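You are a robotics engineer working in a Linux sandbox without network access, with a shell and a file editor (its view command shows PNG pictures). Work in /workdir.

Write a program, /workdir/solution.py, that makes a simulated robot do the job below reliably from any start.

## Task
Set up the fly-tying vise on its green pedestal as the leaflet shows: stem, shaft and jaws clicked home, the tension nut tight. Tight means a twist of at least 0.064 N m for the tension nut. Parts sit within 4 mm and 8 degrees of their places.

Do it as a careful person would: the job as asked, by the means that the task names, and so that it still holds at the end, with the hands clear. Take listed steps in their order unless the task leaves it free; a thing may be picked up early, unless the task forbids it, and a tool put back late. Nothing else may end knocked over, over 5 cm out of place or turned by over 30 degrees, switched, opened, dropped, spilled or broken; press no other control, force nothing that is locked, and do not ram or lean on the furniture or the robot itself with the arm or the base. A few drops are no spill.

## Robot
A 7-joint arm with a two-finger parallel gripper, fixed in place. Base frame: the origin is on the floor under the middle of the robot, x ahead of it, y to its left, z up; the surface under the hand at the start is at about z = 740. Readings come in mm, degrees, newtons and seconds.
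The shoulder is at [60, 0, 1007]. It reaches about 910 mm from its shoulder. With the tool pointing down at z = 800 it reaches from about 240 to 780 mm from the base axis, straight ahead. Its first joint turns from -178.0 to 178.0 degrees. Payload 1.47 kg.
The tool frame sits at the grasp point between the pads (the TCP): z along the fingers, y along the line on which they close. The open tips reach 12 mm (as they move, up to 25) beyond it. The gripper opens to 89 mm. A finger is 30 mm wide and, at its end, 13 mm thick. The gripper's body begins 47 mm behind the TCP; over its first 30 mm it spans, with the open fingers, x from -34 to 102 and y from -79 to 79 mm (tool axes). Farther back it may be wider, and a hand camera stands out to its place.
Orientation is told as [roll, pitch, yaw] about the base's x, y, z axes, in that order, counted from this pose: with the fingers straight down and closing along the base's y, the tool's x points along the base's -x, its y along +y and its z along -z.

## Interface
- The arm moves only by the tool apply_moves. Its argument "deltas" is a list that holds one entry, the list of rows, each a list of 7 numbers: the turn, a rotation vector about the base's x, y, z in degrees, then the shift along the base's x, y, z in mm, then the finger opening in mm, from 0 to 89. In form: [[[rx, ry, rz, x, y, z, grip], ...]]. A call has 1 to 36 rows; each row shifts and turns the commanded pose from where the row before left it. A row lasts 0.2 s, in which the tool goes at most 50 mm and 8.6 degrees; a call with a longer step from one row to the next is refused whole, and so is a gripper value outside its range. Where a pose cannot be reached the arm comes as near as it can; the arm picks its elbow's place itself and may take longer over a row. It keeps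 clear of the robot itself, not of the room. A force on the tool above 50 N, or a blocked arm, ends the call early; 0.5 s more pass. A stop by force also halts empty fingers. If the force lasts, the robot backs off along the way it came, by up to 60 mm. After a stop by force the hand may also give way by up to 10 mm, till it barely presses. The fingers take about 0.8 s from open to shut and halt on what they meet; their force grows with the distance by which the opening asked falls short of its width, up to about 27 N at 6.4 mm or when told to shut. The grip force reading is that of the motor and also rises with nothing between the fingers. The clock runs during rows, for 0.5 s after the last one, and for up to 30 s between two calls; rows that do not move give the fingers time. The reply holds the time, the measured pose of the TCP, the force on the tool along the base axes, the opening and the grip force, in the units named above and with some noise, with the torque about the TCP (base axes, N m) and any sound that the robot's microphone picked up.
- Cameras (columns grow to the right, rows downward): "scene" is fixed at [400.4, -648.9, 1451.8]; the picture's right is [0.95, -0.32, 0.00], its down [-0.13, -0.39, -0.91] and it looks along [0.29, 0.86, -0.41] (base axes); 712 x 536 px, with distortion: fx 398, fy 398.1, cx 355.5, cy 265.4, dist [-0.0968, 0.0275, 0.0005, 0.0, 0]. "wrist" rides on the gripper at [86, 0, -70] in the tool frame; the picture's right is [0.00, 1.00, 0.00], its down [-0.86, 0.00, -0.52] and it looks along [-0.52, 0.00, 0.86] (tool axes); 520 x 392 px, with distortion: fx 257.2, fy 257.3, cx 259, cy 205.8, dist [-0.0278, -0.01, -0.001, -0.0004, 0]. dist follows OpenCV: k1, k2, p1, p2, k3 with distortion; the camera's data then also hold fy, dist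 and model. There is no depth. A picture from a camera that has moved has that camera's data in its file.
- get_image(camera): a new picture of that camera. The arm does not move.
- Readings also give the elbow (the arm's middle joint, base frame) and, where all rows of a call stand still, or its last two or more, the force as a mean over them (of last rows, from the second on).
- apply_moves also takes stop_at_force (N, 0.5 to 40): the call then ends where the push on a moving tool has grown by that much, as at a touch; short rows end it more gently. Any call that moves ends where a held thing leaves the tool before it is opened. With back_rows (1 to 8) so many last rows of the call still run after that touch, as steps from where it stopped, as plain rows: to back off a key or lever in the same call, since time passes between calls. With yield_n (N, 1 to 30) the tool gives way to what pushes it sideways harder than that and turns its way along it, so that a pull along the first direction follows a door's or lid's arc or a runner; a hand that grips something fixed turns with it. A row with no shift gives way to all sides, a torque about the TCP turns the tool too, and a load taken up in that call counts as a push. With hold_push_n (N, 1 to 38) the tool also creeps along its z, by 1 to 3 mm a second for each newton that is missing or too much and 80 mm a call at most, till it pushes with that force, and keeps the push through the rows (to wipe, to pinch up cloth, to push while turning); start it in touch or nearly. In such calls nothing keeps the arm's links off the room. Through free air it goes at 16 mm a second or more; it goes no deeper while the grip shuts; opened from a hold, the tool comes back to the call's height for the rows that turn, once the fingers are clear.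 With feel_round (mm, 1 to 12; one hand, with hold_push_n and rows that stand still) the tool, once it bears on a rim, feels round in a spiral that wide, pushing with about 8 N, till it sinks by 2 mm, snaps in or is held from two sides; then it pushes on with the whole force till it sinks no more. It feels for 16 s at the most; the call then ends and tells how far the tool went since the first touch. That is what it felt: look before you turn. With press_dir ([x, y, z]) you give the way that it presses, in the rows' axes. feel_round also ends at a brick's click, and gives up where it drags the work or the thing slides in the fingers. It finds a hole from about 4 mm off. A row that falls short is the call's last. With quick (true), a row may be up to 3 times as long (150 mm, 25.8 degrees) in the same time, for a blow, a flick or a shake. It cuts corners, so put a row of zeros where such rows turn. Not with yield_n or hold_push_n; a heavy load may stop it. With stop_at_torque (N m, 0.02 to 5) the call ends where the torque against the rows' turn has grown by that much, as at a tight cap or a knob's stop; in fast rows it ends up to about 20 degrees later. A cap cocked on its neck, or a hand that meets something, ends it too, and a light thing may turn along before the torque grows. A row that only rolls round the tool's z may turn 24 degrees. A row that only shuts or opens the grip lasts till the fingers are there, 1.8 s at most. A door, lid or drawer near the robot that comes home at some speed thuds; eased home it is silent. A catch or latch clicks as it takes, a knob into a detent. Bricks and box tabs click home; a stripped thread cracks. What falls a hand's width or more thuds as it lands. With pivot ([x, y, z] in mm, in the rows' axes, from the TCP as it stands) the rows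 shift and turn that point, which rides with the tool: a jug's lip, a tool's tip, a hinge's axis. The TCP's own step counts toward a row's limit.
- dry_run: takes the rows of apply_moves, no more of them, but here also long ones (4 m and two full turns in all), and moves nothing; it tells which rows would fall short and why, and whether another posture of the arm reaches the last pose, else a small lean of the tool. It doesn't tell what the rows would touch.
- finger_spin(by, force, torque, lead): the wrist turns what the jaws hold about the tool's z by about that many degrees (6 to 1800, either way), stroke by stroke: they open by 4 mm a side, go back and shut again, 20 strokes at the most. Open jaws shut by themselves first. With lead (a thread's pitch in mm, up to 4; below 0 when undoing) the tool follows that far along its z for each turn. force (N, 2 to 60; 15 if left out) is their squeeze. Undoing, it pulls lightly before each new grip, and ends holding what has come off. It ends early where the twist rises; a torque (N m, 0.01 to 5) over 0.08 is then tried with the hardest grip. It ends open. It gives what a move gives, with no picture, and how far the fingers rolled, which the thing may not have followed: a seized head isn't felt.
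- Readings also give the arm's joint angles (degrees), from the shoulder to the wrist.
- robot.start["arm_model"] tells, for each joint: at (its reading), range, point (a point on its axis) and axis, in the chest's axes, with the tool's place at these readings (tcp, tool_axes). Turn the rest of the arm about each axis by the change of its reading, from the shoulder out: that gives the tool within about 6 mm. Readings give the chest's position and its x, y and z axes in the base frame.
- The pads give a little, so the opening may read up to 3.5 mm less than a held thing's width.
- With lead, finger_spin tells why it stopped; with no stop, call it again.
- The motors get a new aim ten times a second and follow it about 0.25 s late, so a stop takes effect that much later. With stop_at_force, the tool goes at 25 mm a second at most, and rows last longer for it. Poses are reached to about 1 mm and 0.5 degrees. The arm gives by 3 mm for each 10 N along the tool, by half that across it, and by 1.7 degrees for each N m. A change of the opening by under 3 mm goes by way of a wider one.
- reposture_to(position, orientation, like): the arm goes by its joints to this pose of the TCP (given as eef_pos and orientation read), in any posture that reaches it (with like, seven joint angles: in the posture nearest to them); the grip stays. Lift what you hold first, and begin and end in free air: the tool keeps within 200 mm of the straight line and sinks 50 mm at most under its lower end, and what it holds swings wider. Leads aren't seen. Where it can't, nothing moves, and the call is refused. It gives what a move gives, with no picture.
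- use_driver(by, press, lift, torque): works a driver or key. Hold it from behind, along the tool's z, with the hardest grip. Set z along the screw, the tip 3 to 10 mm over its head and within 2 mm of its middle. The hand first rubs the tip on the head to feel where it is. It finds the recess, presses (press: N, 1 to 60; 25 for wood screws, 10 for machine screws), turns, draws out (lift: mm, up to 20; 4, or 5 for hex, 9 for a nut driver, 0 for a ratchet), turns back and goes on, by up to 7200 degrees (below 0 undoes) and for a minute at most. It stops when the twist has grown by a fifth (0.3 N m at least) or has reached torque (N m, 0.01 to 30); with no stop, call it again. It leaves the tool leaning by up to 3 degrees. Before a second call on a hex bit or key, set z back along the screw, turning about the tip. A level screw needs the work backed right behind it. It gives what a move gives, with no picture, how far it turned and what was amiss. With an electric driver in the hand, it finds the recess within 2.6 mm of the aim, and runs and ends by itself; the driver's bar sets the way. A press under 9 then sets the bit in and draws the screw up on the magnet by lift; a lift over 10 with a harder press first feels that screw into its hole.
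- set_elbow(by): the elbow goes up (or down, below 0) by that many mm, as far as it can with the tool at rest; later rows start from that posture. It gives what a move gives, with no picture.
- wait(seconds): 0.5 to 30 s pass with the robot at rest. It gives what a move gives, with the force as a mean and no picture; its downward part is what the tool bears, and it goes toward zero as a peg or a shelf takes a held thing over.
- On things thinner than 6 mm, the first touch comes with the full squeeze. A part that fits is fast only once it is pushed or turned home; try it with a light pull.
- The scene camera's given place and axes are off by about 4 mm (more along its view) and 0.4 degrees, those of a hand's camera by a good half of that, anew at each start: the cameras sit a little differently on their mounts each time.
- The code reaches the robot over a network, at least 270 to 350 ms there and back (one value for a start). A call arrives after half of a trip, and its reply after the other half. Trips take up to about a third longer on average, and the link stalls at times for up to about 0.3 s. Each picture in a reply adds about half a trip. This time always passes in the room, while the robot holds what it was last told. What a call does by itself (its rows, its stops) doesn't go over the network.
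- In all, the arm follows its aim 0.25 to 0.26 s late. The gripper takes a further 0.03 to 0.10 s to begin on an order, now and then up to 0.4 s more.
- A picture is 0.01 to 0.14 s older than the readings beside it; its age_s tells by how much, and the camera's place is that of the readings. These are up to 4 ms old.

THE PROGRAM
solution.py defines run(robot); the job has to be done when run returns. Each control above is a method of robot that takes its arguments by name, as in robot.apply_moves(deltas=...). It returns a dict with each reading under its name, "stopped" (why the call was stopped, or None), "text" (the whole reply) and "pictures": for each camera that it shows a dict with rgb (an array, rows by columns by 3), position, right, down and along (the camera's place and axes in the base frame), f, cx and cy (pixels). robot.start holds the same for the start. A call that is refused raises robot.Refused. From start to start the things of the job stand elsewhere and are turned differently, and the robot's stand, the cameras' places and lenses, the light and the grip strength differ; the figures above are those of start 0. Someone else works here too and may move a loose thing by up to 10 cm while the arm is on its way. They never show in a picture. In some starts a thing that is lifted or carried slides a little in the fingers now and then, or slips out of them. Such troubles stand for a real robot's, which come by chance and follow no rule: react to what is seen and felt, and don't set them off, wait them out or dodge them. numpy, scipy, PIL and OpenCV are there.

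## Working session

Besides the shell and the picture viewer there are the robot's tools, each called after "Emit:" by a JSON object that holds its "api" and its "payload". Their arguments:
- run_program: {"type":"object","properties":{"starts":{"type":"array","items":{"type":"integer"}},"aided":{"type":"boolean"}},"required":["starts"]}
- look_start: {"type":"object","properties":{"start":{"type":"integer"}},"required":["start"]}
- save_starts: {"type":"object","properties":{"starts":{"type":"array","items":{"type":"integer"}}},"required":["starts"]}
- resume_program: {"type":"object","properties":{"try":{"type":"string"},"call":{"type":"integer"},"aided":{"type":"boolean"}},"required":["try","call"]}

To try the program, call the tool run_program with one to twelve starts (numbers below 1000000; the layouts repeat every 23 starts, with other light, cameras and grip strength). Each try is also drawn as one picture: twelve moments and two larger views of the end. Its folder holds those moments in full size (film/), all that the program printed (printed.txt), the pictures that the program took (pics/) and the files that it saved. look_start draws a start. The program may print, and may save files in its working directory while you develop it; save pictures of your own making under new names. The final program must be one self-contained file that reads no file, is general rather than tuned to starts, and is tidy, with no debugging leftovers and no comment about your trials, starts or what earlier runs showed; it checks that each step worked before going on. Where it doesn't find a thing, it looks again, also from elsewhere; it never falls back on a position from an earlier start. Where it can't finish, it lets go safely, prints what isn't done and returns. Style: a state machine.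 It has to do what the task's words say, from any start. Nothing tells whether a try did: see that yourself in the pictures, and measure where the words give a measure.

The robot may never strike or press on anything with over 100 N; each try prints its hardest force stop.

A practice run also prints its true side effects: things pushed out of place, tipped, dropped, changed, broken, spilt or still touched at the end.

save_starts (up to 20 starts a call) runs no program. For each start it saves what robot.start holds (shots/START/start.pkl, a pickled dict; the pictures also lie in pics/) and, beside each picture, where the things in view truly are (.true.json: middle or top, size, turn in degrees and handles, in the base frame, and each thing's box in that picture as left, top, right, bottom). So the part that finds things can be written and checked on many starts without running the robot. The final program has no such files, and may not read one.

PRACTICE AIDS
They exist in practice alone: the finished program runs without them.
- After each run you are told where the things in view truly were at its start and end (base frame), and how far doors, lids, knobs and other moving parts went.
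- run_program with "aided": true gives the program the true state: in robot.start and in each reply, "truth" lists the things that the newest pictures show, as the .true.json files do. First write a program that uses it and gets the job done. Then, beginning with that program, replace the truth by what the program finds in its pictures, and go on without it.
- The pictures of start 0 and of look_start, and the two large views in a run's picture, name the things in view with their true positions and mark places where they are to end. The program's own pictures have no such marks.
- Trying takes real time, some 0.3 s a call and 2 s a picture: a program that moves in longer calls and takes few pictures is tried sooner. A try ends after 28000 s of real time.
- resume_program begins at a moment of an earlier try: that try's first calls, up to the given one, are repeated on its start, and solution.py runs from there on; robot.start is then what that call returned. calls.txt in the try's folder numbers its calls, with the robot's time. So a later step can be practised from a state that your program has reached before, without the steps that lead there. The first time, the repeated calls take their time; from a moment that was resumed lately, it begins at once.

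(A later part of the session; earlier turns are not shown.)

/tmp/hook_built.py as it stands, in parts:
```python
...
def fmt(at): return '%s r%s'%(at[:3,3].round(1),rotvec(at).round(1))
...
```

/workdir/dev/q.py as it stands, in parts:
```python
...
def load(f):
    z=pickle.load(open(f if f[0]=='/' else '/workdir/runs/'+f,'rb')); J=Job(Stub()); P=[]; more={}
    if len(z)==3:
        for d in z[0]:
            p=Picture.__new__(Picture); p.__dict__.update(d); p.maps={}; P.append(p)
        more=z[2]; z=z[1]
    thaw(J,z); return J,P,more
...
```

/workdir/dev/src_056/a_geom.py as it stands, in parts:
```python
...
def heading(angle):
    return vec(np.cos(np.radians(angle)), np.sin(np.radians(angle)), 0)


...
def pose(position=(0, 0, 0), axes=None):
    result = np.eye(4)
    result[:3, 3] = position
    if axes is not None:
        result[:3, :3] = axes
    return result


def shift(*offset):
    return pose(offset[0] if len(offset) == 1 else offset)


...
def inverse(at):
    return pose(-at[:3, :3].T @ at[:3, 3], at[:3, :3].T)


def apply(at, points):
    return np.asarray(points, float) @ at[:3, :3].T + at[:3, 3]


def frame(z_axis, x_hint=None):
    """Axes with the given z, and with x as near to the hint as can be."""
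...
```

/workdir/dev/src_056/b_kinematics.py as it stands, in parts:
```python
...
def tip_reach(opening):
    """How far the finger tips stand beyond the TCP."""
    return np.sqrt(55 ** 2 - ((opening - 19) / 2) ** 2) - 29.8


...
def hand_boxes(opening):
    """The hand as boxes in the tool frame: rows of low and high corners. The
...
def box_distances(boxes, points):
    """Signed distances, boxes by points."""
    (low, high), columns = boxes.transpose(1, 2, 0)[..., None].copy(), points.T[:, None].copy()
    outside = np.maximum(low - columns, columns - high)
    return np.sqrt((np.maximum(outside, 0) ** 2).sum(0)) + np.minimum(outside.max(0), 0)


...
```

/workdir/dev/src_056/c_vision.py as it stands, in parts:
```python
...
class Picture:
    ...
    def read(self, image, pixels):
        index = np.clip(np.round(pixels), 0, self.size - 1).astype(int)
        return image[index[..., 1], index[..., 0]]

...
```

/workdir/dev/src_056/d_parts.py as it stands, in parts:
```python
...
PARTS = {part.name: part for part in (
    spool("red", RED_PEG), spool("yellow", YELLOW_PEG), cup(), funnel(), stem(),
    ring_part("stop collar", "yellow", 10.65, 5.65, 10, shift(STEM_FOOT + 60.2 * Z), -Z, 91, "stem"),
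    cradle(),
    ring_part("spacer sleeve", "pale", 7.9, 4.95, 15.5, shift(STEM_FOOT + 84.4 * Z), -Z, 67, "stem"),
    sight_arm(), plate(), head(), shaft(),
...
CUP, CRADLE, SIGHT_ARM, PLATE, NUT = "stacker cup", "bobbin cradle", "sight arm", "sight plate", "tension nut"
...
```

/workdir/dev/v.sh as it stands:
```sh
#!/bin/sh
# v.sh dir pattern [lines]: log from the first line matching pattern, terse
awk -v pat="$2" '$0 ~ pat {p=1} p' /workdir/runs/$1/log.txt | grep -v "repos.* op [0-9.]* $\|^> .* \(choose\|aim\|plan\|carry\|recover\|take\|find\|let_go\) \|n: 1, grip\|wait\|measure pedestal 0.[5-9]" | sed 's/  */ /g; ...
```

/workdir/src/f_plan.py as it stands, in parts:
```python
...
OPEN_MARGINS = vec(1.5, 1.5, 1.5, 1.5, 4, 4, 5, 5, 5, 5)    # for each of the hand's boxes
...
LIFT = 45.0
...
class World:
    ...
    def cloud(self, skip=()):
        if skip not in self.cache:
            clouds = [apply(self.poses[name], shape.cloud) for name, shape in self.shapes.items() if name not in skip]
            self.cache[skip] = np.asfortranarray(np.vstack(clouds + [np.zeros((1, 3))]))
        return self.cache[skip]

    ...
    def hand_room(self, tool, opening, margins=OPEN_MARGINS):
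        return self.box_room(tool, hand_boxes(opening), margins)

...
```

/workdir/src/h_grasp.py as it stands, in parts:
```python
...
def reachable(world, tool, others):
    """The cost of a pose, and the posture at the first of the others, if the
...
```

```bash
cd /workdir/runs; W=160 ../dev/v.sh 057_start234 "> .* put_on bobbin" 12; grep "measure bobbin.*rel\|press_down\|survey bobbin" 057_start234/log.txt | sed 's/  */ /g' | cut -c1-140 | sed -n '14,30p'; grep -n "measure washer" 057_start239/log.txt | sed 's/  */ /g' | cut -c1-130|tail -3; grep -h "measure washer.*rel" 056_*/log.txt | awk '{printf "%s ",$3}'; echo; grep -h "^DROP.*\(washer\|nut\)" 057_*/log.txt; grep -c "^> .* press_down" 056_*/log.txt 057_*/log.txt 050*/log.txt| tr '\n' ' ' | sed 's/.log.txt//g'; ls 057_start234/ck05*; cat > /tmp/t2.py <<'E'
exec(open('q.py').read())
J,P,_=load(sorted(glob.glob('/workdir/runs/057_start234/ck05[4-9]*'))[0]); w=J.world; part=PARTS[CRADLE]
goal,way=w.goal(part); top=part.shape.bounds[0,1,2]+tip_reach(11.5); left=(goal-w.poses[part.name])[:3,3]@way; print(left,fmt(goal))
for side in range(0,360,45):
    tool=goal@pose((0,0,top+left+10),frame(-Z,heading(side)))
    b=hand_boxes(23); near=w.cloud(); d=box_distances(b,apply(inverse(tool),near)).min(1)-OPEN_MARGINS
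    print(side,[round(w.hand_room(tool@shift(0,0,-k),23),1) for k in (0,12,28,45)],d.round(1),bool(reachable(w,tool,[tool@shift(0,0,-LIFT)])))
print(hand_boxes(23))
E
cd ../dev; OMP_NUM_THREADS=1 python /tmp/t2.py
```

```text
> 515 put_on bobbin cradle cpu 149
 516 {push: 4, n: 36} [421.0, 279.4, 875.6] F [-0.5, 0.1, 0.3] op 18.6 left 24.8 side [-0.2 -0.2 -0. ] 
 517 {push: 4, n: 9} [420.7, 277.9, 861.5] F [0.9, -0.3, 0.5] op 18.6 left 10.5 side [-0.5 0.9 0. ] 
 518 {push: 1, n: 4} [420.8, 278.0, 861.5] F [-0.2, -0.2, 2.0] op 18.6 left 10.6 side [-0.8 0.7 0. ] 
 520 {saf: 8, sum: [-0.0, -0.5, 45.0], n: 9, grip: 28.6} [421.8, 279.0, 906.7] F [-0.1, -0.1, -0.2] op 28.7 
> 520 check bobbin cradle cpu 149
 measure bobbin cradle 0.56 moved [-0.5 -0.3 6.1] [3.4 1.9 0.8] rel [0.5 0.2 6.1] r[ 0.4 -4.1 0.8] err [ 0.4 1. -0.9] 3
> 543 press_down bobbin cradle cpu 152
! SETBACK 543 press_down bobbin cradle the hand has no room
> 544 check bobbin cradle cpu 152
 measure bobbin cradle 0.61 moved [ 0. -0. 0.] [-0. -0. 0.] rel [0.5 0.2 6.1] r[ 0.4 -4.1 0.8] err [ 0.6 1. -0.8] 3
 measure bobbin cradle 0.53 moved [-0.3 -0.1 6.9] [4.1 1.4 0.4] rel [0.6 0. 6.9] r[-0.4 -4.6 0.4] err [-0. 0.5 -0.8] 3
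 measure bobbin cradle 0.55 moved [ 0.7 -0.2 6.6] [4.2 1.2 0.7] rel [ 0.2 -0.9 6.6] r[-0.5 -4.6 0.7] err [ 0.3 0.5 -1. ] 3
> 624 press_down bobbin cradle cpu 184
! SETBACK 624 press_down bobbin cradle the hand has no room
 measure bobbin cradle 0.56 moved [-0.1 0.1 -0. ] [-0.1 -0. -0.1] rel [ 0.3 -0.8 6.6] r[-0.5 -4.4 0.6] err [ 0.7 0.6 -0.8] 3
 measure bobbin cradle 0.55 moved [-0.2 -0.5 6.8] [4.5 1.3 0.6] rel [0.2 0. 6.8] r[-0.5 -4.9 0.6] err [ 0.1 -0.1 -1.2] 3
> 637 press_down bobbin cradle cpu 186
! SETBACK 637 press_down bobbin cradle the hand has no room
 measure bobbin cradle 0.55 moved [-0. 0.1 -0.1] [-0.1 -0. 0.8] rel [0.3 0. 6.8] r[-0.5 -4.8 1.4] err [ 0.6 -0.1 -1.1] 3
 measure bobbin cradle 0.49 moved [-0.4 0.5 6.6] [3.7 1.6 1. ] rel [ 1.2 -0.1 6.6] r[-0. -4.3 1. ] err [ 0.2 1. -0.7] 3
> 652 press_down bobbin cradle cpu 189
! SETBACK 652 press_down bobbin cradle the hand has no room
> 653 survey bobbin cradle cpu 189
 measure bobbin cradle 0.57 moved [-0. -0.1 -0.1] [ 0.1 -0. -0.1] rel [ 1.1 -0.1 6.5] r[-0. -4.4 0.9] err [ 0.6 1.4 -0.8] 3
 measure bobbin cradle 0.54 moved [-1.2 -0.3 6. ] [3.5 1.9 1.1] rel [0.7 0.9 6. ] r[ 0.4 -4.3 1.1] err [ 0.3 0.9 -1.2] 3
> 703 press_down bobbin cradle cpu 219
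! SETBACK 703 press_down bobbin cradle the hand has no room
 measure bobbin cradle 0.60 moved [ 0.1 0. -0. ] [-0. -0. -0.4] rel [0.8 0.8 6. ] r[ 0.4 -4.2 0.8] err [ 0.4 0.1 -1.2] 3
1589: measure washer 0.53 moved [-0.1 -0. -0.2] [-0.1 0. -0. ] err [-0.4 -0.1 -0.2] 1
1691: measure washer 0.27 moved [ 0.9 -0.9 -1.5] [-0.2 -0.6 3.3] rel [-2.2 0.7 -1.7] r[-0.7 0.3 3.6] no truth 3
1697: measure washer 0.28 moved [ 0.3 -0.9 -0.1] [-4.7 -7.8 -6.5] rel [-1.6 1. -0.3] r[ 0.1 8.8 -6.2] no truth 6
0.72 0.52 0.52 0.58 0.60 0.53 0.57 0.59 0.50 0.54 0.66 0.60 
DROP 1164 washer f 0.55 from [366. 374. 858.]
DROP 1543 washer f 0.59 from [ 269.  366. 1040.]
DROP 1809 tension nut f 0.45 from [ 489.  313. 1390.]
056_start208:0 056_start209:0 056_start213:0 056_start214:0 056_start215:0 056_start217:1 056_start218:1 056_start219:1 056_start225:0 056_start226:0 056_start228:0 056_start229:0 057_start230:0 057_start234:8 057_start235:0 057_start239:0 057_start243:1 057_start246:0 050_start0:0 050_start1:0 050_start2:1 050_start3:0 050_start4:1 050_start5:0 057_start234/ck0520.pkl
057_start234/ck0544.pkl
057_start234/ck0558.pkl
6.110247205077891 [421.1 280.9 826.2] r[  0.2  -0.2 112.2]
0 [np.float64(3.2), np.float64(4.3), np.float64(5.3), np.float64(6.8)] [ 5.3 11.3  5.3 11.3  3.2  3.2 13.5 15.5 54.8 39.5] False
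45 [np.float64(3.0), np.float64(3.0), np.float64(5.3), np.float64(5.5)] [ 5.3 11.3  5.3 11.3  3.   3.  13.5 15.5 54.2 38.7] False
90 [np.float64(3.2), np.float64(4.3), np.float64(5.3), np.float64(6.8)] [ 5.3 11.3  5.3 11.3  3.2  3.2 13.5 15.5 54.8 39.5] False
135 [np.float64(3.0), np.float64(3.0), np.float64(5.3), np.float64(5.5)] [ 5.3 11.3  5.3 11.3  3.   3.  13.5 15.5 54.2 38.7] False
180 [np.float64(3.2), np.float64(4.3), np.float64(5.3), np.float64(6.8)] [ 5.3 11.3  5.3 11.3  3.2  3.2 13.5 15.5 54.8 37.5] False
225 [np.float64(3.0), np.float64(3.0), np.float64(5.3), np.float64(5.5)] [ 5.3 11.3  5.3 11.3  3.   3.  13.5 15.5 54.2 38.7] False
270 [np.float64(3.2), np.float64(4.3), np.float64(5.3), np.float64(6.8)] [ 5.3 11.3  5.3 11.3  3.2  3.2 13.5 15.5 54.8 39.5] False
315 [np.float64(3.0), np.float64(3.0), np.float64(5.3), np.float64(5.5)] [ 5.3 11.3  5.3 11.3  3.   3.  13.5 15.5 54.2 38.7] False
[[[ -15.     11.5   -12.84]
  [  15.     17.5    25.16]]

 [[ -15.     17.5   -19.84]
  [  15.     24.5    17.16]]

 [[ -15.    -17.5   -12.84]
  [  15.    -11.5    25.16]]

 [[ -15.    -24.5   -19.84]
  [  15.    -17.5    17.16]]

 [[ -15.     11.5   -50.  ]
  [  15.     38.5   -12.84]]

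 [[ -15.    -38.5   -50.  ]
  [  15.    -11.5   -12.84]]

 [[ -15.    -76.56  -90.  ]
  [  15.     76.56  -45.  ]]

 [[ -37.    -52.   -150.  ]
  [  37.     52.    -47.  ]]

 [[ -52.    -35.   -125.  ]
  [ -30.     35.    -80.  ]]

 [[  30.    -18.   -110.  ]
  [ 114.     18.    -62.  ]]]
```

```bash
cd /workdir; wc -l src/*.py; cat dev/build.py; cat dev/res.sh; cat /tmp/t2.py; nproc
```

```text
   267 src/a_geom.py
   136 src/b_kinematics.py
   261 src/c_vision.py
   281 src/d_parts.py
   101 src/e_arm.py
   251 src/f_plan.py
   264 src/g_find.py
   361 src/h_grasp.py
   108 src/i_drag.py
   735 src/j_job.py
  2765 total
"""build.py [extra files...] : concatenates src/*.py (+ extras) into solution.py"""
import sys,glob
def source(extra=()):
    return '\n\n'.join(open(f).read().rstrip('\n')+'\n' for f in sorted(glob.glob('/workdir/src/*.py'))+list(extra))
def load(g):
    for f in sorted(glob.glob('/workdir/src/*.py')): exec(compile(open(f).read(),f,'exec'),g)
if __name__=='__main__':
    open('/workdir/solution.py','w').write(source(sys.argv[1:]))
#!/bin/sh
# res.sh [checkpoint [stop]] : dev build
cd /workdir/dev; sed "s|^RESUME=None; STOP=None|RESUME=$( [ -n "$1" ] && [ "$1" != - ] && echo "'/workdir/runs/$1.pkl'" || echo None); STOP=$( [ -n "$2" ] && echo "'$2'" || echo None)|" hook.py > /tmp/hook_built.py; python build.py /tmp/hook_built.py; grep "^RESUME" ../solution.py
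exec(open('q.py').read())
J,P,_=load(sorted(glob.glob('/workdir/runs/057_start234/ck05[4-9]*'))[0]); w=J.world; part=PARTS[CRADLE]
goal,way=w.goal(part); top=part.shape.bounds[0,1,2]+tip_reach(11.5); left=(goal-w.poses[part.name])[:3,3]@way; print(left,fmt(goal))
for side in range(0,360,45):
    tool=goal@pose((0,0,top+left+10),frame(-Z,heading(side)))
    b=hand_boxes(23); near=w.cloud(); d=box_distances(b,apply(inverse(tool),near)).min(1)-OPEN_MARGINS
    print(side,[round(w.hand_room(tool@shift(0,0,-k),23),1) for k in (0,12,28,45)],d.round(1),bool(reachable(w,tool,[tool@shift(0,0,-LIFT)])))
print(hand_boxes(23))
2
```

```bash
cd /workdir; cat src/j_job.py
```

```text
# ---------------------------------------------------------------------------
# The job, as a state machine. Each state is a method that returns the next
# state; a Setback in any of them leads to recover.
# ---------------------------------------------------------------------------

SURVEY = ((420, 6, (-45, -15, 15, 45)), (500, 20, (44, 22, 0, -22, -44)),
          (590, 37, (-42.5, -25.5, -8.5, 8.5, 25.5, 42.5)))      # reach, tilt and bearings of its pictures
SIDE_LEANS = (15, 35, 55)
MOST_VISITS = 24        # to one state for one part
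REVIEW = ("stacker funnel", "head", CRADLE, PLATE)      # what later steps may disturb
HOME = 2.5              # a part this near to its place is home
THREAD = 4.7            # the nut's way along the thread
PITCH = 0.75            # and its way in one turn
EASING = 3.0            # the hand rises so much as it drags, which takes weight off the pedestal
TIGHT = 0.15            # the twist asked for on the nut, in N m


class Job:
    def __init__(self, robot):
        self.robot, self.arm, self.world = robot, Arm(robot), World()
        self.world.floor = TABLE + 165      # until it is known what stands on the table
        self.ahead = 0.0                    # the bearing of the table's middle
        self.part = self.transfer = self.grasp = self.stroke = None
        self.held = None                    # the part's pose in the hand
        self.imprint = None                 # how it looked there
        self.hanging = None                 # the way down in the hand's axes, when it was last looked at
        self.unchecked = None               # the part that is thought to be on the vise, until that is seen
        self.exit = None                    # a pose to which the hand can back out
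        self.last_seen = {}
        self.swings = {}                    # the angles at which parts on the stem are wanted for now
        self.to_park, self.avoid, self.drags = [], [], []
        self.parking = self.engaged = self.turned = self.stale = self.reviewing = False
        self.tight = False                  # the nut
        self.to_review = list(REVIEW)
        self.visits, self.setbacks = Counter(), Counter()

    def run(self):
        state = self.find_pedestal
        while state:
            self.visits[state.__name__, self.part] += 1
            if self.visits[state.__name__, self.part] > MOST_VISITS and state != self.give_up:
                state = self.give_up
            try:
                state = state()
            except (Setback, self.robot.Refused) as setback:
                print(f"{self.part.name if self.part else 'table'}: {setback}")
                state = self.recover

    # Helpers ---------------------------------------------------------------

    @property
    def load(self):
        return None if self.held is None else (self.part.shape, self.held)

    @property
    def fast(self):
        """The parts that have clicked, and the nut once it is tight."""
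        return CLICKING[:max(self.arm.clicks, 0)] + (NUT,) * self.tight

    @property
    def loose(self):
        """The parts on the vise that have yet to be made fast."""
        return [part for name, part in PARTS.items()
                if name in (*CLICKING, NUT) and name in self.world.mounted and name not in self.fast]

    @property
    def in_the_way(self):
        """The parts on the stem that have yet to be swung to where they are wanted."""
        return [name for name, angle in self.swings.items()
                if name in self.world.mounted and abs(self.world.swing(name) - angle) > 8]

    def travel(self, joints, refusals=0):
        """Goes to a posture; where the arm refuses one way, by another."""
        for stage in self.world.route(self.arm.joints, joints, self.arm.opening, self.load, refusals):
            try:
                self.arm.jump(stage)
            except NoWay:
                if refusals == 4:
                    raise
                return self.travel(joints, refusals + 1)
            self.exit = None

    def posture(self, tool, near, loyalty=20.0):
        found = self.world.posture(tool, near, loyalty)
        if not found:
            raise NoWay("a pose is out of reach")
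        return found[0]

    def hop(self, tool):
        """A short move through free air: by the joints, which is the more exact, if they need turn but little."""
        found = self.world.posture(tool, self.arm.joints, 5.0)
        if found and np.abs(found[0] - self.arm.joints).max() < 25:
            self.arm.jump(found[0])
        elif not self.arm.move(tool, 3, 4):
            raise Setback("the hand met something")

    def back_out(self):
        """Leaves a tight spot the way that the hand came. Tells whether it could."""
        way_out, self.exit = self.exit, None
        return way_out is None or self.arm.move(way_out, 5, 5 if self.load else 8)

    def look_from(self, postures):
        pictures = []
        for joints in postures:
            with suppress(NoWay):
                self.travel(joints)
                if not self.load:
                    self.arm.fingers(WIDE_OPEN)
                pictures.append(self.arm.look())
        if not pictures:
            raise Setback("there is no place to look from")
        return pictures

    def look_at(self, name, target, distance, count=3, leans=(0, 28, 50)):
        return self.look_from(self.world.views(target, count, distance, self.arm.joints, (name,), leans, self.load))

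    def look_beside(self, part, at):
        """Pictures of the whole of a part on the vise."""
        return self.look_at(part.name, apply(at, part.shape.middle), 95 + 0.7 * part.shape.radius, 3, SIDE_LEANS)

    def look_down(self, places):
        """Pictures from high above the table, for places given as reach, bearing and tilt."""
        def postures_above():
            for place in places:
                for tool in [shift(up * Z) @ survey_pose(*place) for up in (0, 40, 80, 120)]:
                    found = self.world.posture(tool, self.arm.joints)
                    if found and self.world.room(found[0], WIDE_OPEN, self.load) > 15:
                        yield found[0]
                        break
        return self.look_from(postures_above())

    def measure(self, name, guesses, spread, pictures):
        """The best match of a thing among those near it."""
        shape = PARTS[name].shape if name in PARTS else self.world.shapes[name]
        screens = self.world.screens(apply(guesses[0], shape.middle), (name,), shape.radius + 90)
        return best_fit(shape, guesses, spread, pictures, screens)

    def sight_pedestal(self):
        """Measures the pedestal anew; after a setback from farther off, with the parts that may have swung."""
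        world, at = self.world, self.world.poses["pedestal"]
        swinging = [name for name in (CRADLE, SIGHT_ARM) if name in world.mounted and self.stale]
        distance = 310 if swinging else 230 if "stem" in world.mounted else 150
        pictures = self.look_at("pedestal", apply(at, (10, 0, 25)), distance)
        guesses = []
        for reach, least in ((0, 0.5), (30, 0.38), (110, 0.33)):
            guesses.append(search(PEDESTAL, at, reach, range(-12, 13, 2), pictures, 2 + reach // 100) if reach else at)
            match = self.measure("pedestal", guesses, FLAT, pictures)
            if match.score > least:
                break
        else:
            raise Setback("the pedestal is not where it was")
        world.move("pedestal", match.at)
        self.stale = gap(at, match.at)[0] > 30
        for name in swinging:
            guess = search(PARTS[name].shape, world.poses[name], 0, range(0, 360, 2), pictures)
            match = self.measure(name, [world.poses[name], guess], (0.1, 0.1, 0.1, 0.1, 0.1, 3), pictures)
            if match.score > 0.33:
                world.move(name, match.at)

    def sight_mounted(self, name, target=None):
        """Measures a part on the vise anew: as a whole, or from close by at one place."""
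        world, shape, at = self.world, PARTS[name].shape, self.world.poses[name]
        if name == "stem":
            at = pose(at[:3, 3], frame(at[:3, 2], world.poses["pedestal"][:3, 0]))
        pictures = self.look_beside(PARTS[name], at) if target is None else self.look_at(name, target, 110, 3, SIDE_LEANS)
        guesses = [at, search(shape, at, 6, range(-30, 31, 2) if name in TILLERS else (0,), pictures)]
        match = self.measure(name, guesses, (1.5, 1.5, 1, 1, 1, 0.01) if name == "stem" else (2, 2, 1.5, 3, 3, 4), pictures)
        if match.score < 0.3:
            raise Setback(f"the {name} is not where it was")
        world.move(name, match.at)

    def sight_held(self):
        """A picture in the hand's own frame."""
        picture = self.arm.look()
        picture.carrier, picture.opening = np.eye(4), self.arm.opening + 3
        return picture

    def take_imprint(self, picture):
        shape, pivot = self.part.shape, apply(inverse(self.held), 15 * Z)
        seen = fit(shape, self.held, (0.7, 0.3, 0.01, 0.5, 1, 0.5), [picture], schedule=FINE, pivot=pivot)
        self.imprint, self.hanging = Imprint(shape, seen.at, picture), -self.arm.tool[2, :3]

    def slid(self):
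        """Tells whether the part has slid in the fingers, and notes by how much. One
        picture tells little of depth, so it is taken to slide a way that it has hung."""
        if self.arm.opening < 0.6 * self.grasp.width:
            raise Setback("it slipped out of the fingers")
        picture = self.sight_held()
        ways = [unit(way * (1, 0, 1)) for way in (self.hanging, -self.arm.tool[2, :3])]
        step = min(40 / self.part.shape.radius, 3)
        motions = [(shift(length * way) @ turn(Y, k * step, 15 * Z), 0.004 * abs(k) + 0.003 * abs(length))
                   for way in ways for length in np.arange(-3, 12, 0.6) for k in range(-8, 9)]
        share, motion = max(((self.imprint.agreement(motion, picture) - doubt, motion) for motion, doubt in motions),
                            key=lambda pair: pair[0])
        if share < self.imprint.agreement(np.eye(4), picture) + 0.12:
            return False
        self.held = motion @ self.held
        askew = self.part.spare is not None and abs(self.held[2, 2]) < np.cos(np.radians(5))
        self.grasp = replace(self.grasp, tool=inverse(self.held), fitting=self.grasp.fitting and not askew)
        self.take_imprint(picture)
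        return True

    def suppose(self, at):
        """Takes the part to be on the vise, no longer in the hand."""
        self.world.mount(self.part.name, at)
        self.held, self.unchecked, self.engaged = None, self.part, False

    def short_of(self, distance):
        """The tool's pose with the part so far short of its goal."""
        return shift(-distance * self.transfer.way) @ self.transfer.goal @ inverse(self.held)

    def left(self):
        """How far the held part still has to go."""
        return (self.transfer.goal - self.arm.tool @ self.held)[:3, 3] @ self.transfer.way

    def press(self, force, end):
        """Pushes the held part until it is so near to its goal, or comes no farther."""
        before = np.inf
        while end + 0.5 < (left := self.left()) < before - 0.7:
            self.arm.push(self.transfer.way, force, left - end)
            before = left

    def close_on(self, tool, width):
        """Goes from a pose behind the tool's pose to that pose, and grasps."""
        arm = self.arm
        self.exit = arm.aim
        slacks = [(tips[:, 2] - self.world.level(tips)).min() for opening in (arm.grip, width)
                  for tips in [apply(tool, box_corners(hand_boxes(opening)[:4]).reshape(-1, 3))]]
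        if min(slacks) > 2.5:
            arm.move(tool, 3, 4)
        elif arm.move(tool @ shift(0, 0, -5), 3, 4):
            arm.move(shift(-(slacks[0] + 2) * Z) @ tool, 0.7, 2)
        self.world.misses.append(finger_tips(tool, width))
        miss = (inverse(tool) @ arm.tool)[:3, 3]
        if miss[2] < -2.5:
            raise Setback("the fingers met something on their way")
        for opening in (width - 7, 0) if width > 40 else (0,):      # empty fingers would dig into the table
            arm.fingers(opening)
            if not max(width - 4, 0.6 * width) < arm.opening < width + 2:
                raise Setback(f"the fingers closed to {arm.opening:.1f} mm instead of {width:.1f}")
        self.world.misses.pop()
        return (inverse(tool) @ arm.tool)[:3, 3] * (1, 0, 1) if min(slacks) <= 2.5 else miss * (1, 0, 1)

    def pinch_pose(self, poses, opening, near):
        """Of the tool poses the one that is best reached from straight behind, and the posture there."""
        options = [(found, tool) for tool in poses if (found := pick_posture(self.world, tool, opening, np.zeros(3)))]
        if not options:
            raise Setback("the hand has no room")
        (_, joints), tool = min(options, key=lambda pair: pair[0][0] + abs(pair[0][1][6] - near[6]) / 1000)
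        return tool, joints

    def want_room(self, able):
        """Tells whether the hand would be able to move the part with others swung aside, and notes how."""
        swings = plan_clearing(self.world, self.part, able)
        self.swings.update(swings)
        return bool(swings)

    def swing_to(self, name, angle):
        """Turns a part about the stem toward that angle from its place, loosely held, and measures it anew."""
        arm, world = self.arm, self.world
        found = plan_swing(world, name, angle - world.swing(name))
        if not found:
            raise Setback("the hand has no room")
        (tool, *arc), width, above = found
        arm.fingers(width + FINGER_PLAY)
        self.travel(above)
        self.exit = arm.aim
        if arm.move(tool, 3, 3):
            arm.fingers(width + 0.5)
            all(arm.move(stop, 3, 5) for stop in arc)
            world.move(name, arm.tool @ inverse(tool) @ world.poses[name])
            self.exit = arm.aim @ shift(0, 0, -LIFT)
            arm.fingers(width + FINGER_PLAY)
        self.back_out()
        self.sight_mounted(name)

    # States: getting to know the table -------------------------------------

    def find_pedestal(self):
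        pictures = [Picture(shot) for shot in self.robot.start["pictures"].values()]
        start = bearing(self.arm.tool[:3, 3] - SHOULDER)
        for side in (0, -35, 35, -70):
            contrast, at = max((Overview([picture], 2500).green_patch() for picture in pictures),
                               key=lambda pair: pair[0])
            if contrast > 0.42:
                self.ahead = bearing(at[:3, 3] - SHOULDER)
                return self.survey
            pictures = self.look_down([(500, start + side, 25)])
        raise Setback("the pedestal is not to be seen")

    def survey(self):
        world, pictures = self.world, []
        first = world.cloth is None
        for _ in range(2):
            offset = RANDOM.uniform(-11, 11) if pictures or not first else 0
            way = 1 if wrap(bearing(self.arm.tool[:3, 3] - SHOULDER) - self.ahead) < 0 else -1
< truncated lines 297-418 >
...      if self.stroke:
            return self.slide
        name = blocker(world, part, can_take, apply(world.poses[part.name], part.mark))
        return self.make_room if not name and self.want_room(plan_stroke) else self.clear_away(name)

    def clear_away(self, name):
        if not name or name in self.to_park:
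            raise Setback("the hand has no room for it")
        self.to_park.insert(0, name)
        return self.choose

    def slide(self):
        arm, name, (tool, above, step, pressing) = self.arm, self.part.name, self.stroke
        arm.fingers(STROKE_OPENING)
        self.travel(above)
        self.exit = arm.aim
        if not arm.move(shift(5 * pressing * Z) @ tool, 3, 4):
            self.world.misses.append(finger_tips(tool, STROKE_OPENING))
            raise Setback("the fingers met something on their way")
        if pressing:
            arm.move(shift(-3 * Z) @ tool, 0.7, 2)
            arm.wipe(step, 4)
        else:
            arm.move(shift(step) @ tool, 3, 6)
        self.world.move(name, shift((arm.tool - tool)[:3, 3] * (1, 1, 0)) @ self.world.poses[name])
        self.exit = shift(30 * Z) @ arm.aim
        self.back_out()
        return self.find

    def take(self):
        arm, world, part, transfer = self.arm, self.world, self.part, self.transfer
        arm.fingers(min(arm.grip, self.grasp.width + FINGER_PLAY))
        self.travel(transfer.above)
        arm.fingers(self.grasp.width + FINGER_PLAY)
        glance = self.measure(part.name, [transfer.at], (1, 1, 1, 1, 1, 1), [arm.look()])
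        if glance.score < 0.2 and self.visits["take", part] != 3:
            world.drop(part.name)
            return self.hunt
        miss = self.close_on(transfer.at @ self.grasp.tool, self.grasp.width)
        pull = world.pull(part.name)
        self.held = shift(-miss) @ inverse(self.grasp.tool)
        world.drop(part.name), world.handled.add(part.name)
        self.take_imprint(self.sight_held())
        self.exit = shift(pull + LIFT * Z) @ arm.aim
        if (pull.any() and not arm.move(shift(pull) @ arm.aim, 2, 8)) or not arm.move(self.exit, 3, 8):
            self.last_seen[part.name], self.held = arm.tool[:3, 3], None
            raise Setback("it does not come free")
        self.swings = dict.fromkeys(self.swings, 0)
        return self.carry

    def carry(self):
        transfer = self.transfer
        self.travel(self.posture(self.short_of(transfer.lead), transfer.before))
        if self.slid():
            return self.plan
        self.exit = self.arm.aim
        if self.parking:
            return self.lay_down
        if self.part.name == PLATE:
            return self.slot_in
        self.hop(self.short_of(self.part.depth + 4.5))
        return self.put_on

    def lay_down(self):
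        self.arm.move(self.short_of(self.transfer.short or -3), 1.5, 3)
        if self.left() > self.transfer.short + 6:
            raise Setback("it met something on its way down")
        return self.let_go

    def put_on(self):
        """Pushes the part along its way. Where it sticks, the hand feels round for the way."""
        arm, part, way = self.arm, self.part, self.transfer.way
        end, slack = (THREAD, 1.4) if part.name == NUT else (self.transfer.short, HOME)
        force, clicks = 4 if way[2] < -0.5 else 3, arm.clicks
        self.engaged, self.unchecked = True, None
        for radius in (2.5, 4, 4, 5, 0):
            self.press(force, end)
            if self.left() < -2 * HOME:
                raise Setback("it went past its place")
            if arm.clicks < clicks:
                raise Setback("it pushed another part loose")
            if self.left() < end + slack or arm.clicks > clicks:
                break
            if not radius:
                raise Setback(f"it sticks {self.left():.1f} mm short of its place")
            arm.push(way, force, 8, feel_round=radius)
        if part.name in CLICKING and not self.transfer.short:
            for harder in (1, 1.5, 2, 2.5):
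                if arm.clicks == clicks:
                    arm.push(way, force * harder, 6)
            if arm.clicks == clicks:
                arm.push(-way, 2.5, 6)
                if self.left() > HOME + 1:
                    raise Setback("it does not click")
            arm.clicks = CLICKING.index(part.name) + 1
        return self.tighten if part.name == NUT else self.let_go

    def slot_in(self):
        """Lowers the plate into its clip, which would swing along if the hand felt round. Seen edge-on,
        the plate may have slid unnoticed; so it is in once it goes well below where the clip's rim was felt."""
        arm, way, rim = self.arm, self.transfer.way, self.part.depth
        across = self.transfer.goal[:3, 1]
        self.engaged, self.unchecked = True, None
        for aside in (0, 0.9, -0.9, 3.4, 0, -1.8, 1.8):
            self.hop(shift(aside * across) @ self.short_of(rim + 10))
            self.press(4, self.transfer.short)
            left = self.left()
            if left < -2 * HOME:
                raise Setback("it went past its place")
            if left < rim - 5:
                return self.let_go
            rim = max(rim, left)
            arm.move(shift(-(self.part.depth + 6) * way) @ arm.aim, 2, 5)
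        raise Setback("it does not go into its clip")

    def tighten(self):
        """Screws the nut on. The hand follows it between the spins, with open fingers."""
        arm, goal, way, held = self.arm, self.transfer.goal, self.transfer.way, self.held
        arm.push(way, 1.5, 0)
        left = self.left()
        self.suppose(arm.tool @ held)
        for _ in range(7):
            self.tight = arm.spin(540, TIGHT)
            if self.tight or self.loose[0].name != NUT or arm.opening < self.grasp.width + 3:
                break
            left = max(left - 1.5 * PITCH, 0.5)
            self.hop(pose(goal[:3, 3] - left * way, frame(way, arm.tool[:3, 0])) @ shift(-held[:3, 3]))
        self.exit = arm.aim @ shift(0, 0, -LIFT)
        arm.fingers(max(arm.grip, self.grasp.width + FINGER_PLAY))
        self.back_out()
        return self.choose

    def let_go(self):
        arm, world, part = self.arm, self.world, self.part
        if part.name not in CLICKING and not (self.parking and self.transfer.short):
            arm.push(self.transfer.way, 1, 0)
        if self.parking:
            world.put(part.name, part.shape, self.transfer.goal)
            self.held, self.to_park = None, [name for name in self.to_park if name != part.name]
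        else:
            self.suppose(arm.tool @ self.held)
        self.exit = arm.aim @ shift(0, 0, -LIFT)
        arm.fingers(self.grasp.width + FINGER_PLAY)
        self.back_out()
        return self.choose

    def check(self):
        """Looks whether the part sits in its place."""
        world, part, pictures = self.world, self.part, []
        self.sight_pedestal()
        if part.base in TILLERS:
            self.sight_mounted(part.base)
        goal, way = world.goal(part)
        axis, swinging = way @ goal[:3, :3], part.name in (CRADLE, SIGHT_ARM, "head", "shaft")
        for swings in ((0,), range(0, 360, 3) if swinging else (0,)):
            pictures += self.look_beside(part, goal)
            line = scattered([goal @ turn(axis, angle) for angle in swings],
                             -np.outer(np.arange(0, part.depth + 8, 1.5), way))
            guesses = [goal, line[rate(part.shape, line, pictures, 1.5).argmax()]]
            guesses.append(polish(part.shape, guesses[1], (1, 1, 2, 3, 3, 4), pictures)[0])
            match = self.measure(part.name, guesses, (2, 2, 3, 3, 3, 4), pictures)
            if match.score > 0.36:
                break
        if part.name == CUP:
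            match.at = by_mouth(match.at, pictures)
        offset = goal[:3, 3] - match.at[:3, 3]
        left, tilt = offset @ way, angle_between(match.at[:3, :3] @ axis, way)
        if match.score < 0.27 or norm(offset - left * way) > (3 if part.name == PLATE else 4) or tilt > 12:
            self.last_seen[part.name], self.unchecked = goal[:3, 3], None
            self.tight &= part.name != NUT
            world.drop(part.name)
            if match.score > 0.27:
                world.put(part.name, part.shape, match.at)
            raise Setback("it is not on the vise")
        world.mount(part.name, match.at)
        if left > HOME * (1 + self.reviewing) and part.name not in self.fast:
            return self.press_down if part.base == "stem" and part.name != "head" else self.regrip
        if part in self.loose:
            return self.regrip
        self.unchecked = part if part.name in TILLERS else None
        return self.straighten if self.unchecked else self.choose

    def regrip(self):
        """Takes hold again of a part that is on its way but not home."""
        world, part = self.world, self.part
        self.transfer = transfer = plan_fitting(world.without(part.name), part, grasps(part))
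        if not transfer:
            raise Setback("the hand has no room for it")
        self.grasp = grasp = transfer.grasp
        tool = shift((world.poses[part.name] - transfer.goal)[:3, 3]) @ transfer.goal @ grasp.tool
        swing = angle_between(world.poses[part.name][:3, 2], transfer.goal[:3, 2]) * (part.name == "shaft")
        self.arm.fingers(grasp.width + FINGER_PLAY + min(swing, 30))
        self.travel(self.posture(tool @ shift(0, 0, -LIFT), transfer.before))
        self.held = shift(-self.close_on(tool, grasp.width)) @ inverse(grasp.tool)
        self.take_imprint(self.sight_held())
        world.drop(part.name)
        self.exit = self.short_of(transfer.lead)
        return self.put_on

    def press_down(self):
        """Pushes a ring down the stem with the finger tips."""
        arm, world, part = self.arm, self.world, self.part
        goal, way = world.goal(part)
        top = part.shape.bounds[0, 1, 2] + tip_reach(11.5)
        left = (goal - world.poses[part.name])[:3, 3] @ way
        tools = [goal @ pose((0, 0, top + left + 10), frame(-Z, heading(side))) for side in range(0, 360, 45)]
        tool, above = self.pinch_pose(tools, 14, arm.joints)
        arm.fingers(14 + FINGER_PLAY)
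        self.travel(above)
        self.exit = arm.aim
        if arm.move(tool, 3, 4):
            arm.fingers(11.5)
            arm.move(shift((left + 12) * way) @ tool, 1.5, 5)
            arm.fingers(20)
        self.back_out()
        return self.check

    def straighten(self):
        """Turns a part that swings about the stem to its place."""
        name = SIGHT_ARM if self.part.name == PLATE else self.part.name
        angle = abs(self.world.swing(name))
        self.swings.pop(name, None)
        if angle < 1 + 0.2 * self.visits["straighten", self.part]:
            self.unchecked = None
            return self.choose
        self.swing_to(name, 0)
        return self.check if angle > 10 else self.straighten

    def make_room(self):
        """Swings a part on the stem out of the hand's way, or back again."""
        name = self.in_the_way[0]
        self.swing_to(name, self.swings[name])
        return self.make_room if self.in_the_way else self.choose

    # States: the pedestal ---------------------------------------------------

    def turn_pedestal(self):
        """Plans the pedestal's turn, and which parts have to be laid elsewhere."""
        world = self.world
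        while self.stale:
            self.sight_pedestal()
        self.drags, self.to_park = plan_drags(world) if self.visits["drag", self.part] < 10 else ([], [])
        self.avoid = [at for _, at in self.drags]
        if not self.drags:
            self.turned = True
            loose = [name for name in PARTS if not world.in_holder(name)]
            self.to_park = list(awkward_parts(world, world.poses["pedestal"], loose))
        return self.choose if self.to_park or self.turned else self.drag

    def drag(self):
        arm, world, handle = self.arm, self.world, self.drags[0][0]
        stops = [at for _, at in takewhile(lambda step: step[0] is handle, self.drags[:4])]
        start = world.poses["pedestal"]
        tools = [start @ tool for tool in handle.tools() if reachable(world, start @ tool, [stops[-1] @ tool])]
        tool, above = self.pinch_pose(tools, handle.width, arm.joints)
        arm.fingers(handle.width + FINGER_PLAY)
        self.travel(above)
        self.stale = True
        tool = tool @ shift(self.close_on(tool, handle.width) * Z)
        for at in stops:
            moved = arm.move(shift(EASING * Z) @ at @ inverse(start) @ tool, 3, 30)
            self.exit = arm.aim @ shift(0, 0, -LIFT - 15)
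            if not moved:
                raise Setback("the pedestal does not slide")
            world.move("pedestal", at)
        arm.fingers(handle.width + 14)
        self.back_out()
        return self.turn_pedestal

    # States: setbacks and the end -------------------------------------------

    def recover(self):
        arm, world = self.arm, self.world
        self.setbacks[self.part] += 1
        arm.rest()
        if self.load and arm.opening < 0.6 * self.grasp.width:
            self.last_seen[self.part.name], self.held = arm.tool[:3, 3], None
            if self.engaged:
                self.suppose(self.transfer.goal)
        if not self.load and (arm.grip == 0 or arm.grip < arm.opening - 2):
            arm.fingers(arm.opening + FINGER_PLAY)
        if not self.back_out() and self.engaged:
            return self.let_go
        self.engaged, self.stale = False, True
        if world.cloth is None:
            return self.survey if "pedestal" in world.poses else self.find_pedestal
        return self.survey if self.setbacks[self.part] % 3 == 0 and not self.load else self.choose

    def inspect(self):
        """Has the parts checked again that later steps may have disturbed."""
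        if not self.to_review:
            return self.finish
        self.unchecked, self.reviewing = PARTS[self.to_review.pop(0)], True
        return self.choose

    def give_up(self):
        """Lays down what the hand holds."""
        with suppress(Setback, self.robot.Refused):
            self.back_out()
            if self.load:
                self.parking = True
                self.transfer = plan_parking(self.world, self.part, [self.grasp], [self.world.poses["pedestal"]])
                if self.transfer:
                    self.travel(self.transfer.before)
                    self.lay_down()
                    self.let_go()
        return self.finish

    def finish(self):
        with suppress(Setback, self.robot.Refused):
            self.look_down([(400, self.ahead, 0)])
        undone = [name for name, part in PARTS.items() if name not in self.world.mounted or part is self.unchecked]
        print(f"Not done: {', '.join(undone)}." if undone else "The vise is set up.")
        return None


def run(robot):
    Job(robot).run()
```

```bash
cd /workdir; sed -n 292,422p src/j_job.py
```

```text
        world, pictures = self.world, []
        first = world.cloth is None
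        for _ in range(2):
            offset = RANDOM.uniform(-11, 11) if pictures or not first else 0
            way = 1 if wrap(bearing(self.arm.tool[:3, 3] - SHOULDER) - self.ahead) < 0 else -1
            pictures += self.look_down([(max(reach + 3 * offset, 420), self.ahead + way * side + offset, tilt)
                                        for reach, tilt, sides in SURVEY for side in sides])
            take_stock(world, pictures, first)
            if all(name in world.poses for name in PARTS) or not first:
                break
        self.stale = True
        return self.calibrate if first else self.choose

    def calibrate(self):
        """Corrects the camera's mount, and with it the pedestal's pose, in close pictures."""
        world, at = self.world, self.world.poses["pedestal"]
        pictures = self.look_at("pedestal", apply(at, (10, 0, 25)), 150, 4)
        pictures += self.look_at("pedestal", apply(at, SOCKET), 105)
        screens, fits = world.screens(at[:3, 3], ("pedestal",)), []
        for mount in (self.arm.mount.copy(), CAMERA_MOUNT):
            self.arm.mount[:] = mount
            fits.append((fit(PEDESTAL, at, FLAT, pictures, screens, ROUGH + FINE, True), self.arm.mount.copy()))
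        match, self.arm.mount[:] = max(fits, key=lambda pair: pair[0].score)
        if match.score < 0.42:
            self.arm.mount[:], world.cloth = CAMERA_MOUNT, None
            raise Setback("the pedestal is not where it was")
        world.move("pedestal", match.at)
        self.stale = False
        return self.choose

    # States: one part -------------------------------------------------------

    def choose(self):
        pending = [part for part in PARTS.values() if part.name not in self.world.mounted]
        if self.loose and not self.load:
            self.unchecked = self.loose[0]
        if self.unchecked:
            self.part, self.parking = self.unchecked, False
            return self.check
        if self.in_the_way and not self.load:
            return self.make_room
        if not pending:
            self.part = None
            return self.inspect
        if not self.load:
            self.parking = bool(self.to_park)
            self.part = PARTS[self.to_park[0]] if self.parking else pending[0]
            if not self.parking and self.part.name == "stem" and not self.turned:
                return self.turn_pedestal
        return self.aim

    def aim(self):
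        """Measures the thing onto which the part goes, where it first meets it."""
        world, part = self.world, self.part
        while self.stale:
            self.sight_pedestal()
        if part.base != "pedestal" and part.base in world.mounted and not self.parking:
            goal, way = world.goal(part)
            cloud = apply(world.poses[part.base], world.shapes[part.base].cloud)
            entry = cloud[np.linalg.norm(cloud - goal[:3, 3] + part.depth * way, axis=1).argmin()]
            self.sight_mounted(part.base, entry + 10 * way)
        return self.plan if self.load else self.find

    def find(self):
        world, part = self.world, self.part
        if part.name not in world.poses:
            return self.hunt
        middle = apply(world.poses[part.name], part.shape.middle)
        pictures = self.look_at(part.name, middle, 95 + 0.7 * part.shape.radius)
        for name, board in BOARDS.items():
            if cdist(apply(world.poses[name], board.cloud), [apply(world.poses[part.name], part.mark)]).min() < 45:
                match = fit(board, world.poses[name], (2, 2, 0.01, 0.01, 0.01, 0.3), pictures, world.screens(middle, (name,)))
                if match.score > 0.3:
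                    world.move(name, match.at)
        match = close_match(part, world, pictures)
        self.last_seen[part.name] = middle
        if match.score < max(0.36 - 0.01 * self.visits["find", part], 0.26):
            if match.score < 0.24:
                world.blanks.append((part.name, apply(world.poses[part.name], part.mark)))
            world.drop(part.name)
            return self.hunt
        world.put(part.name, part.shape, match.at)
        return self.find if norm(apply(match.at, part.shape.middle) - middle) > 15 else self.plan

    def hunt(self):
        """Looks round the place where the part was last seen; now and then also on the vise."""
        world, name = self.world, self.part.name
        if name in self.last_seen:
            spot = vec(*self.last_seen.pop(name)[:2], TABLE + 10)
            pictures = self.look_at(name, spot, 215 + self.part.shape.radius, 5, (0, 15, 30))
            find_parts([name], pictures, world, CELLS[np.linalg.norm(CELLS - spot, axis=2) < 190], True)
        if name in world.poses:
            return self.find
        if name in world.handled and not self.parking and self.visits["hunt", self.part] % 3 == 2:
            self.suppose(world.goal(self.part)[0])
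            return self.check
        return self.survey

    def plan(self):
        """Plans to put the part on; else to make room for that, or to lay it elsewhere."""
        world, part = self.world, self.part
        choice = [self.grasp] if self.load else choices(world, part)
        if self.load and (self.loose or (self.setbacks[part] % 3 == 2 and part.name != PLATE)):
            self.parking = True
        self.transfer = None if self.parking else plan_fitting(world, part, choice)
        if not self.transfer and not self.load:
            if part.name in world.handled and not self.parking and self.want_room(can_fit):
                return self.make_room
            if not can_take(world, part):
                return self.free_part
            if not self.parking and not any(self.swings.values()) and not can_place(world, part):
                return self.clear_away(blocker(world, part, can_place, world.goal(part)[0][:3, 3]))
        if not self.transfer:
            self.parking = True
            self.transfer = plan_parking(world, part, choice, [world.poses["pedestal"]] + self.avoid)
        if not self.transfer:
            raise Setback("there is no place to lay it")
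        self.grasp = self.transfer.grasp
        return self.carry if self.load else self.take

    def free_part(self):
        """Plans what to do about a part that lies where the hand cannot take it."""
        world, part = self.world, self.part
        if self.want_room(can_take):
            return self.make_room
        self.stroke = plan_stroke(world, part)
        if self.stroke:
            return self.slide
        name = blocker(world, part, can_take, apply(world.poses[part.name], part.mark))
        return self.make_room if not name and self.want_room(plan_stroke) else self.clear_away(name)
```

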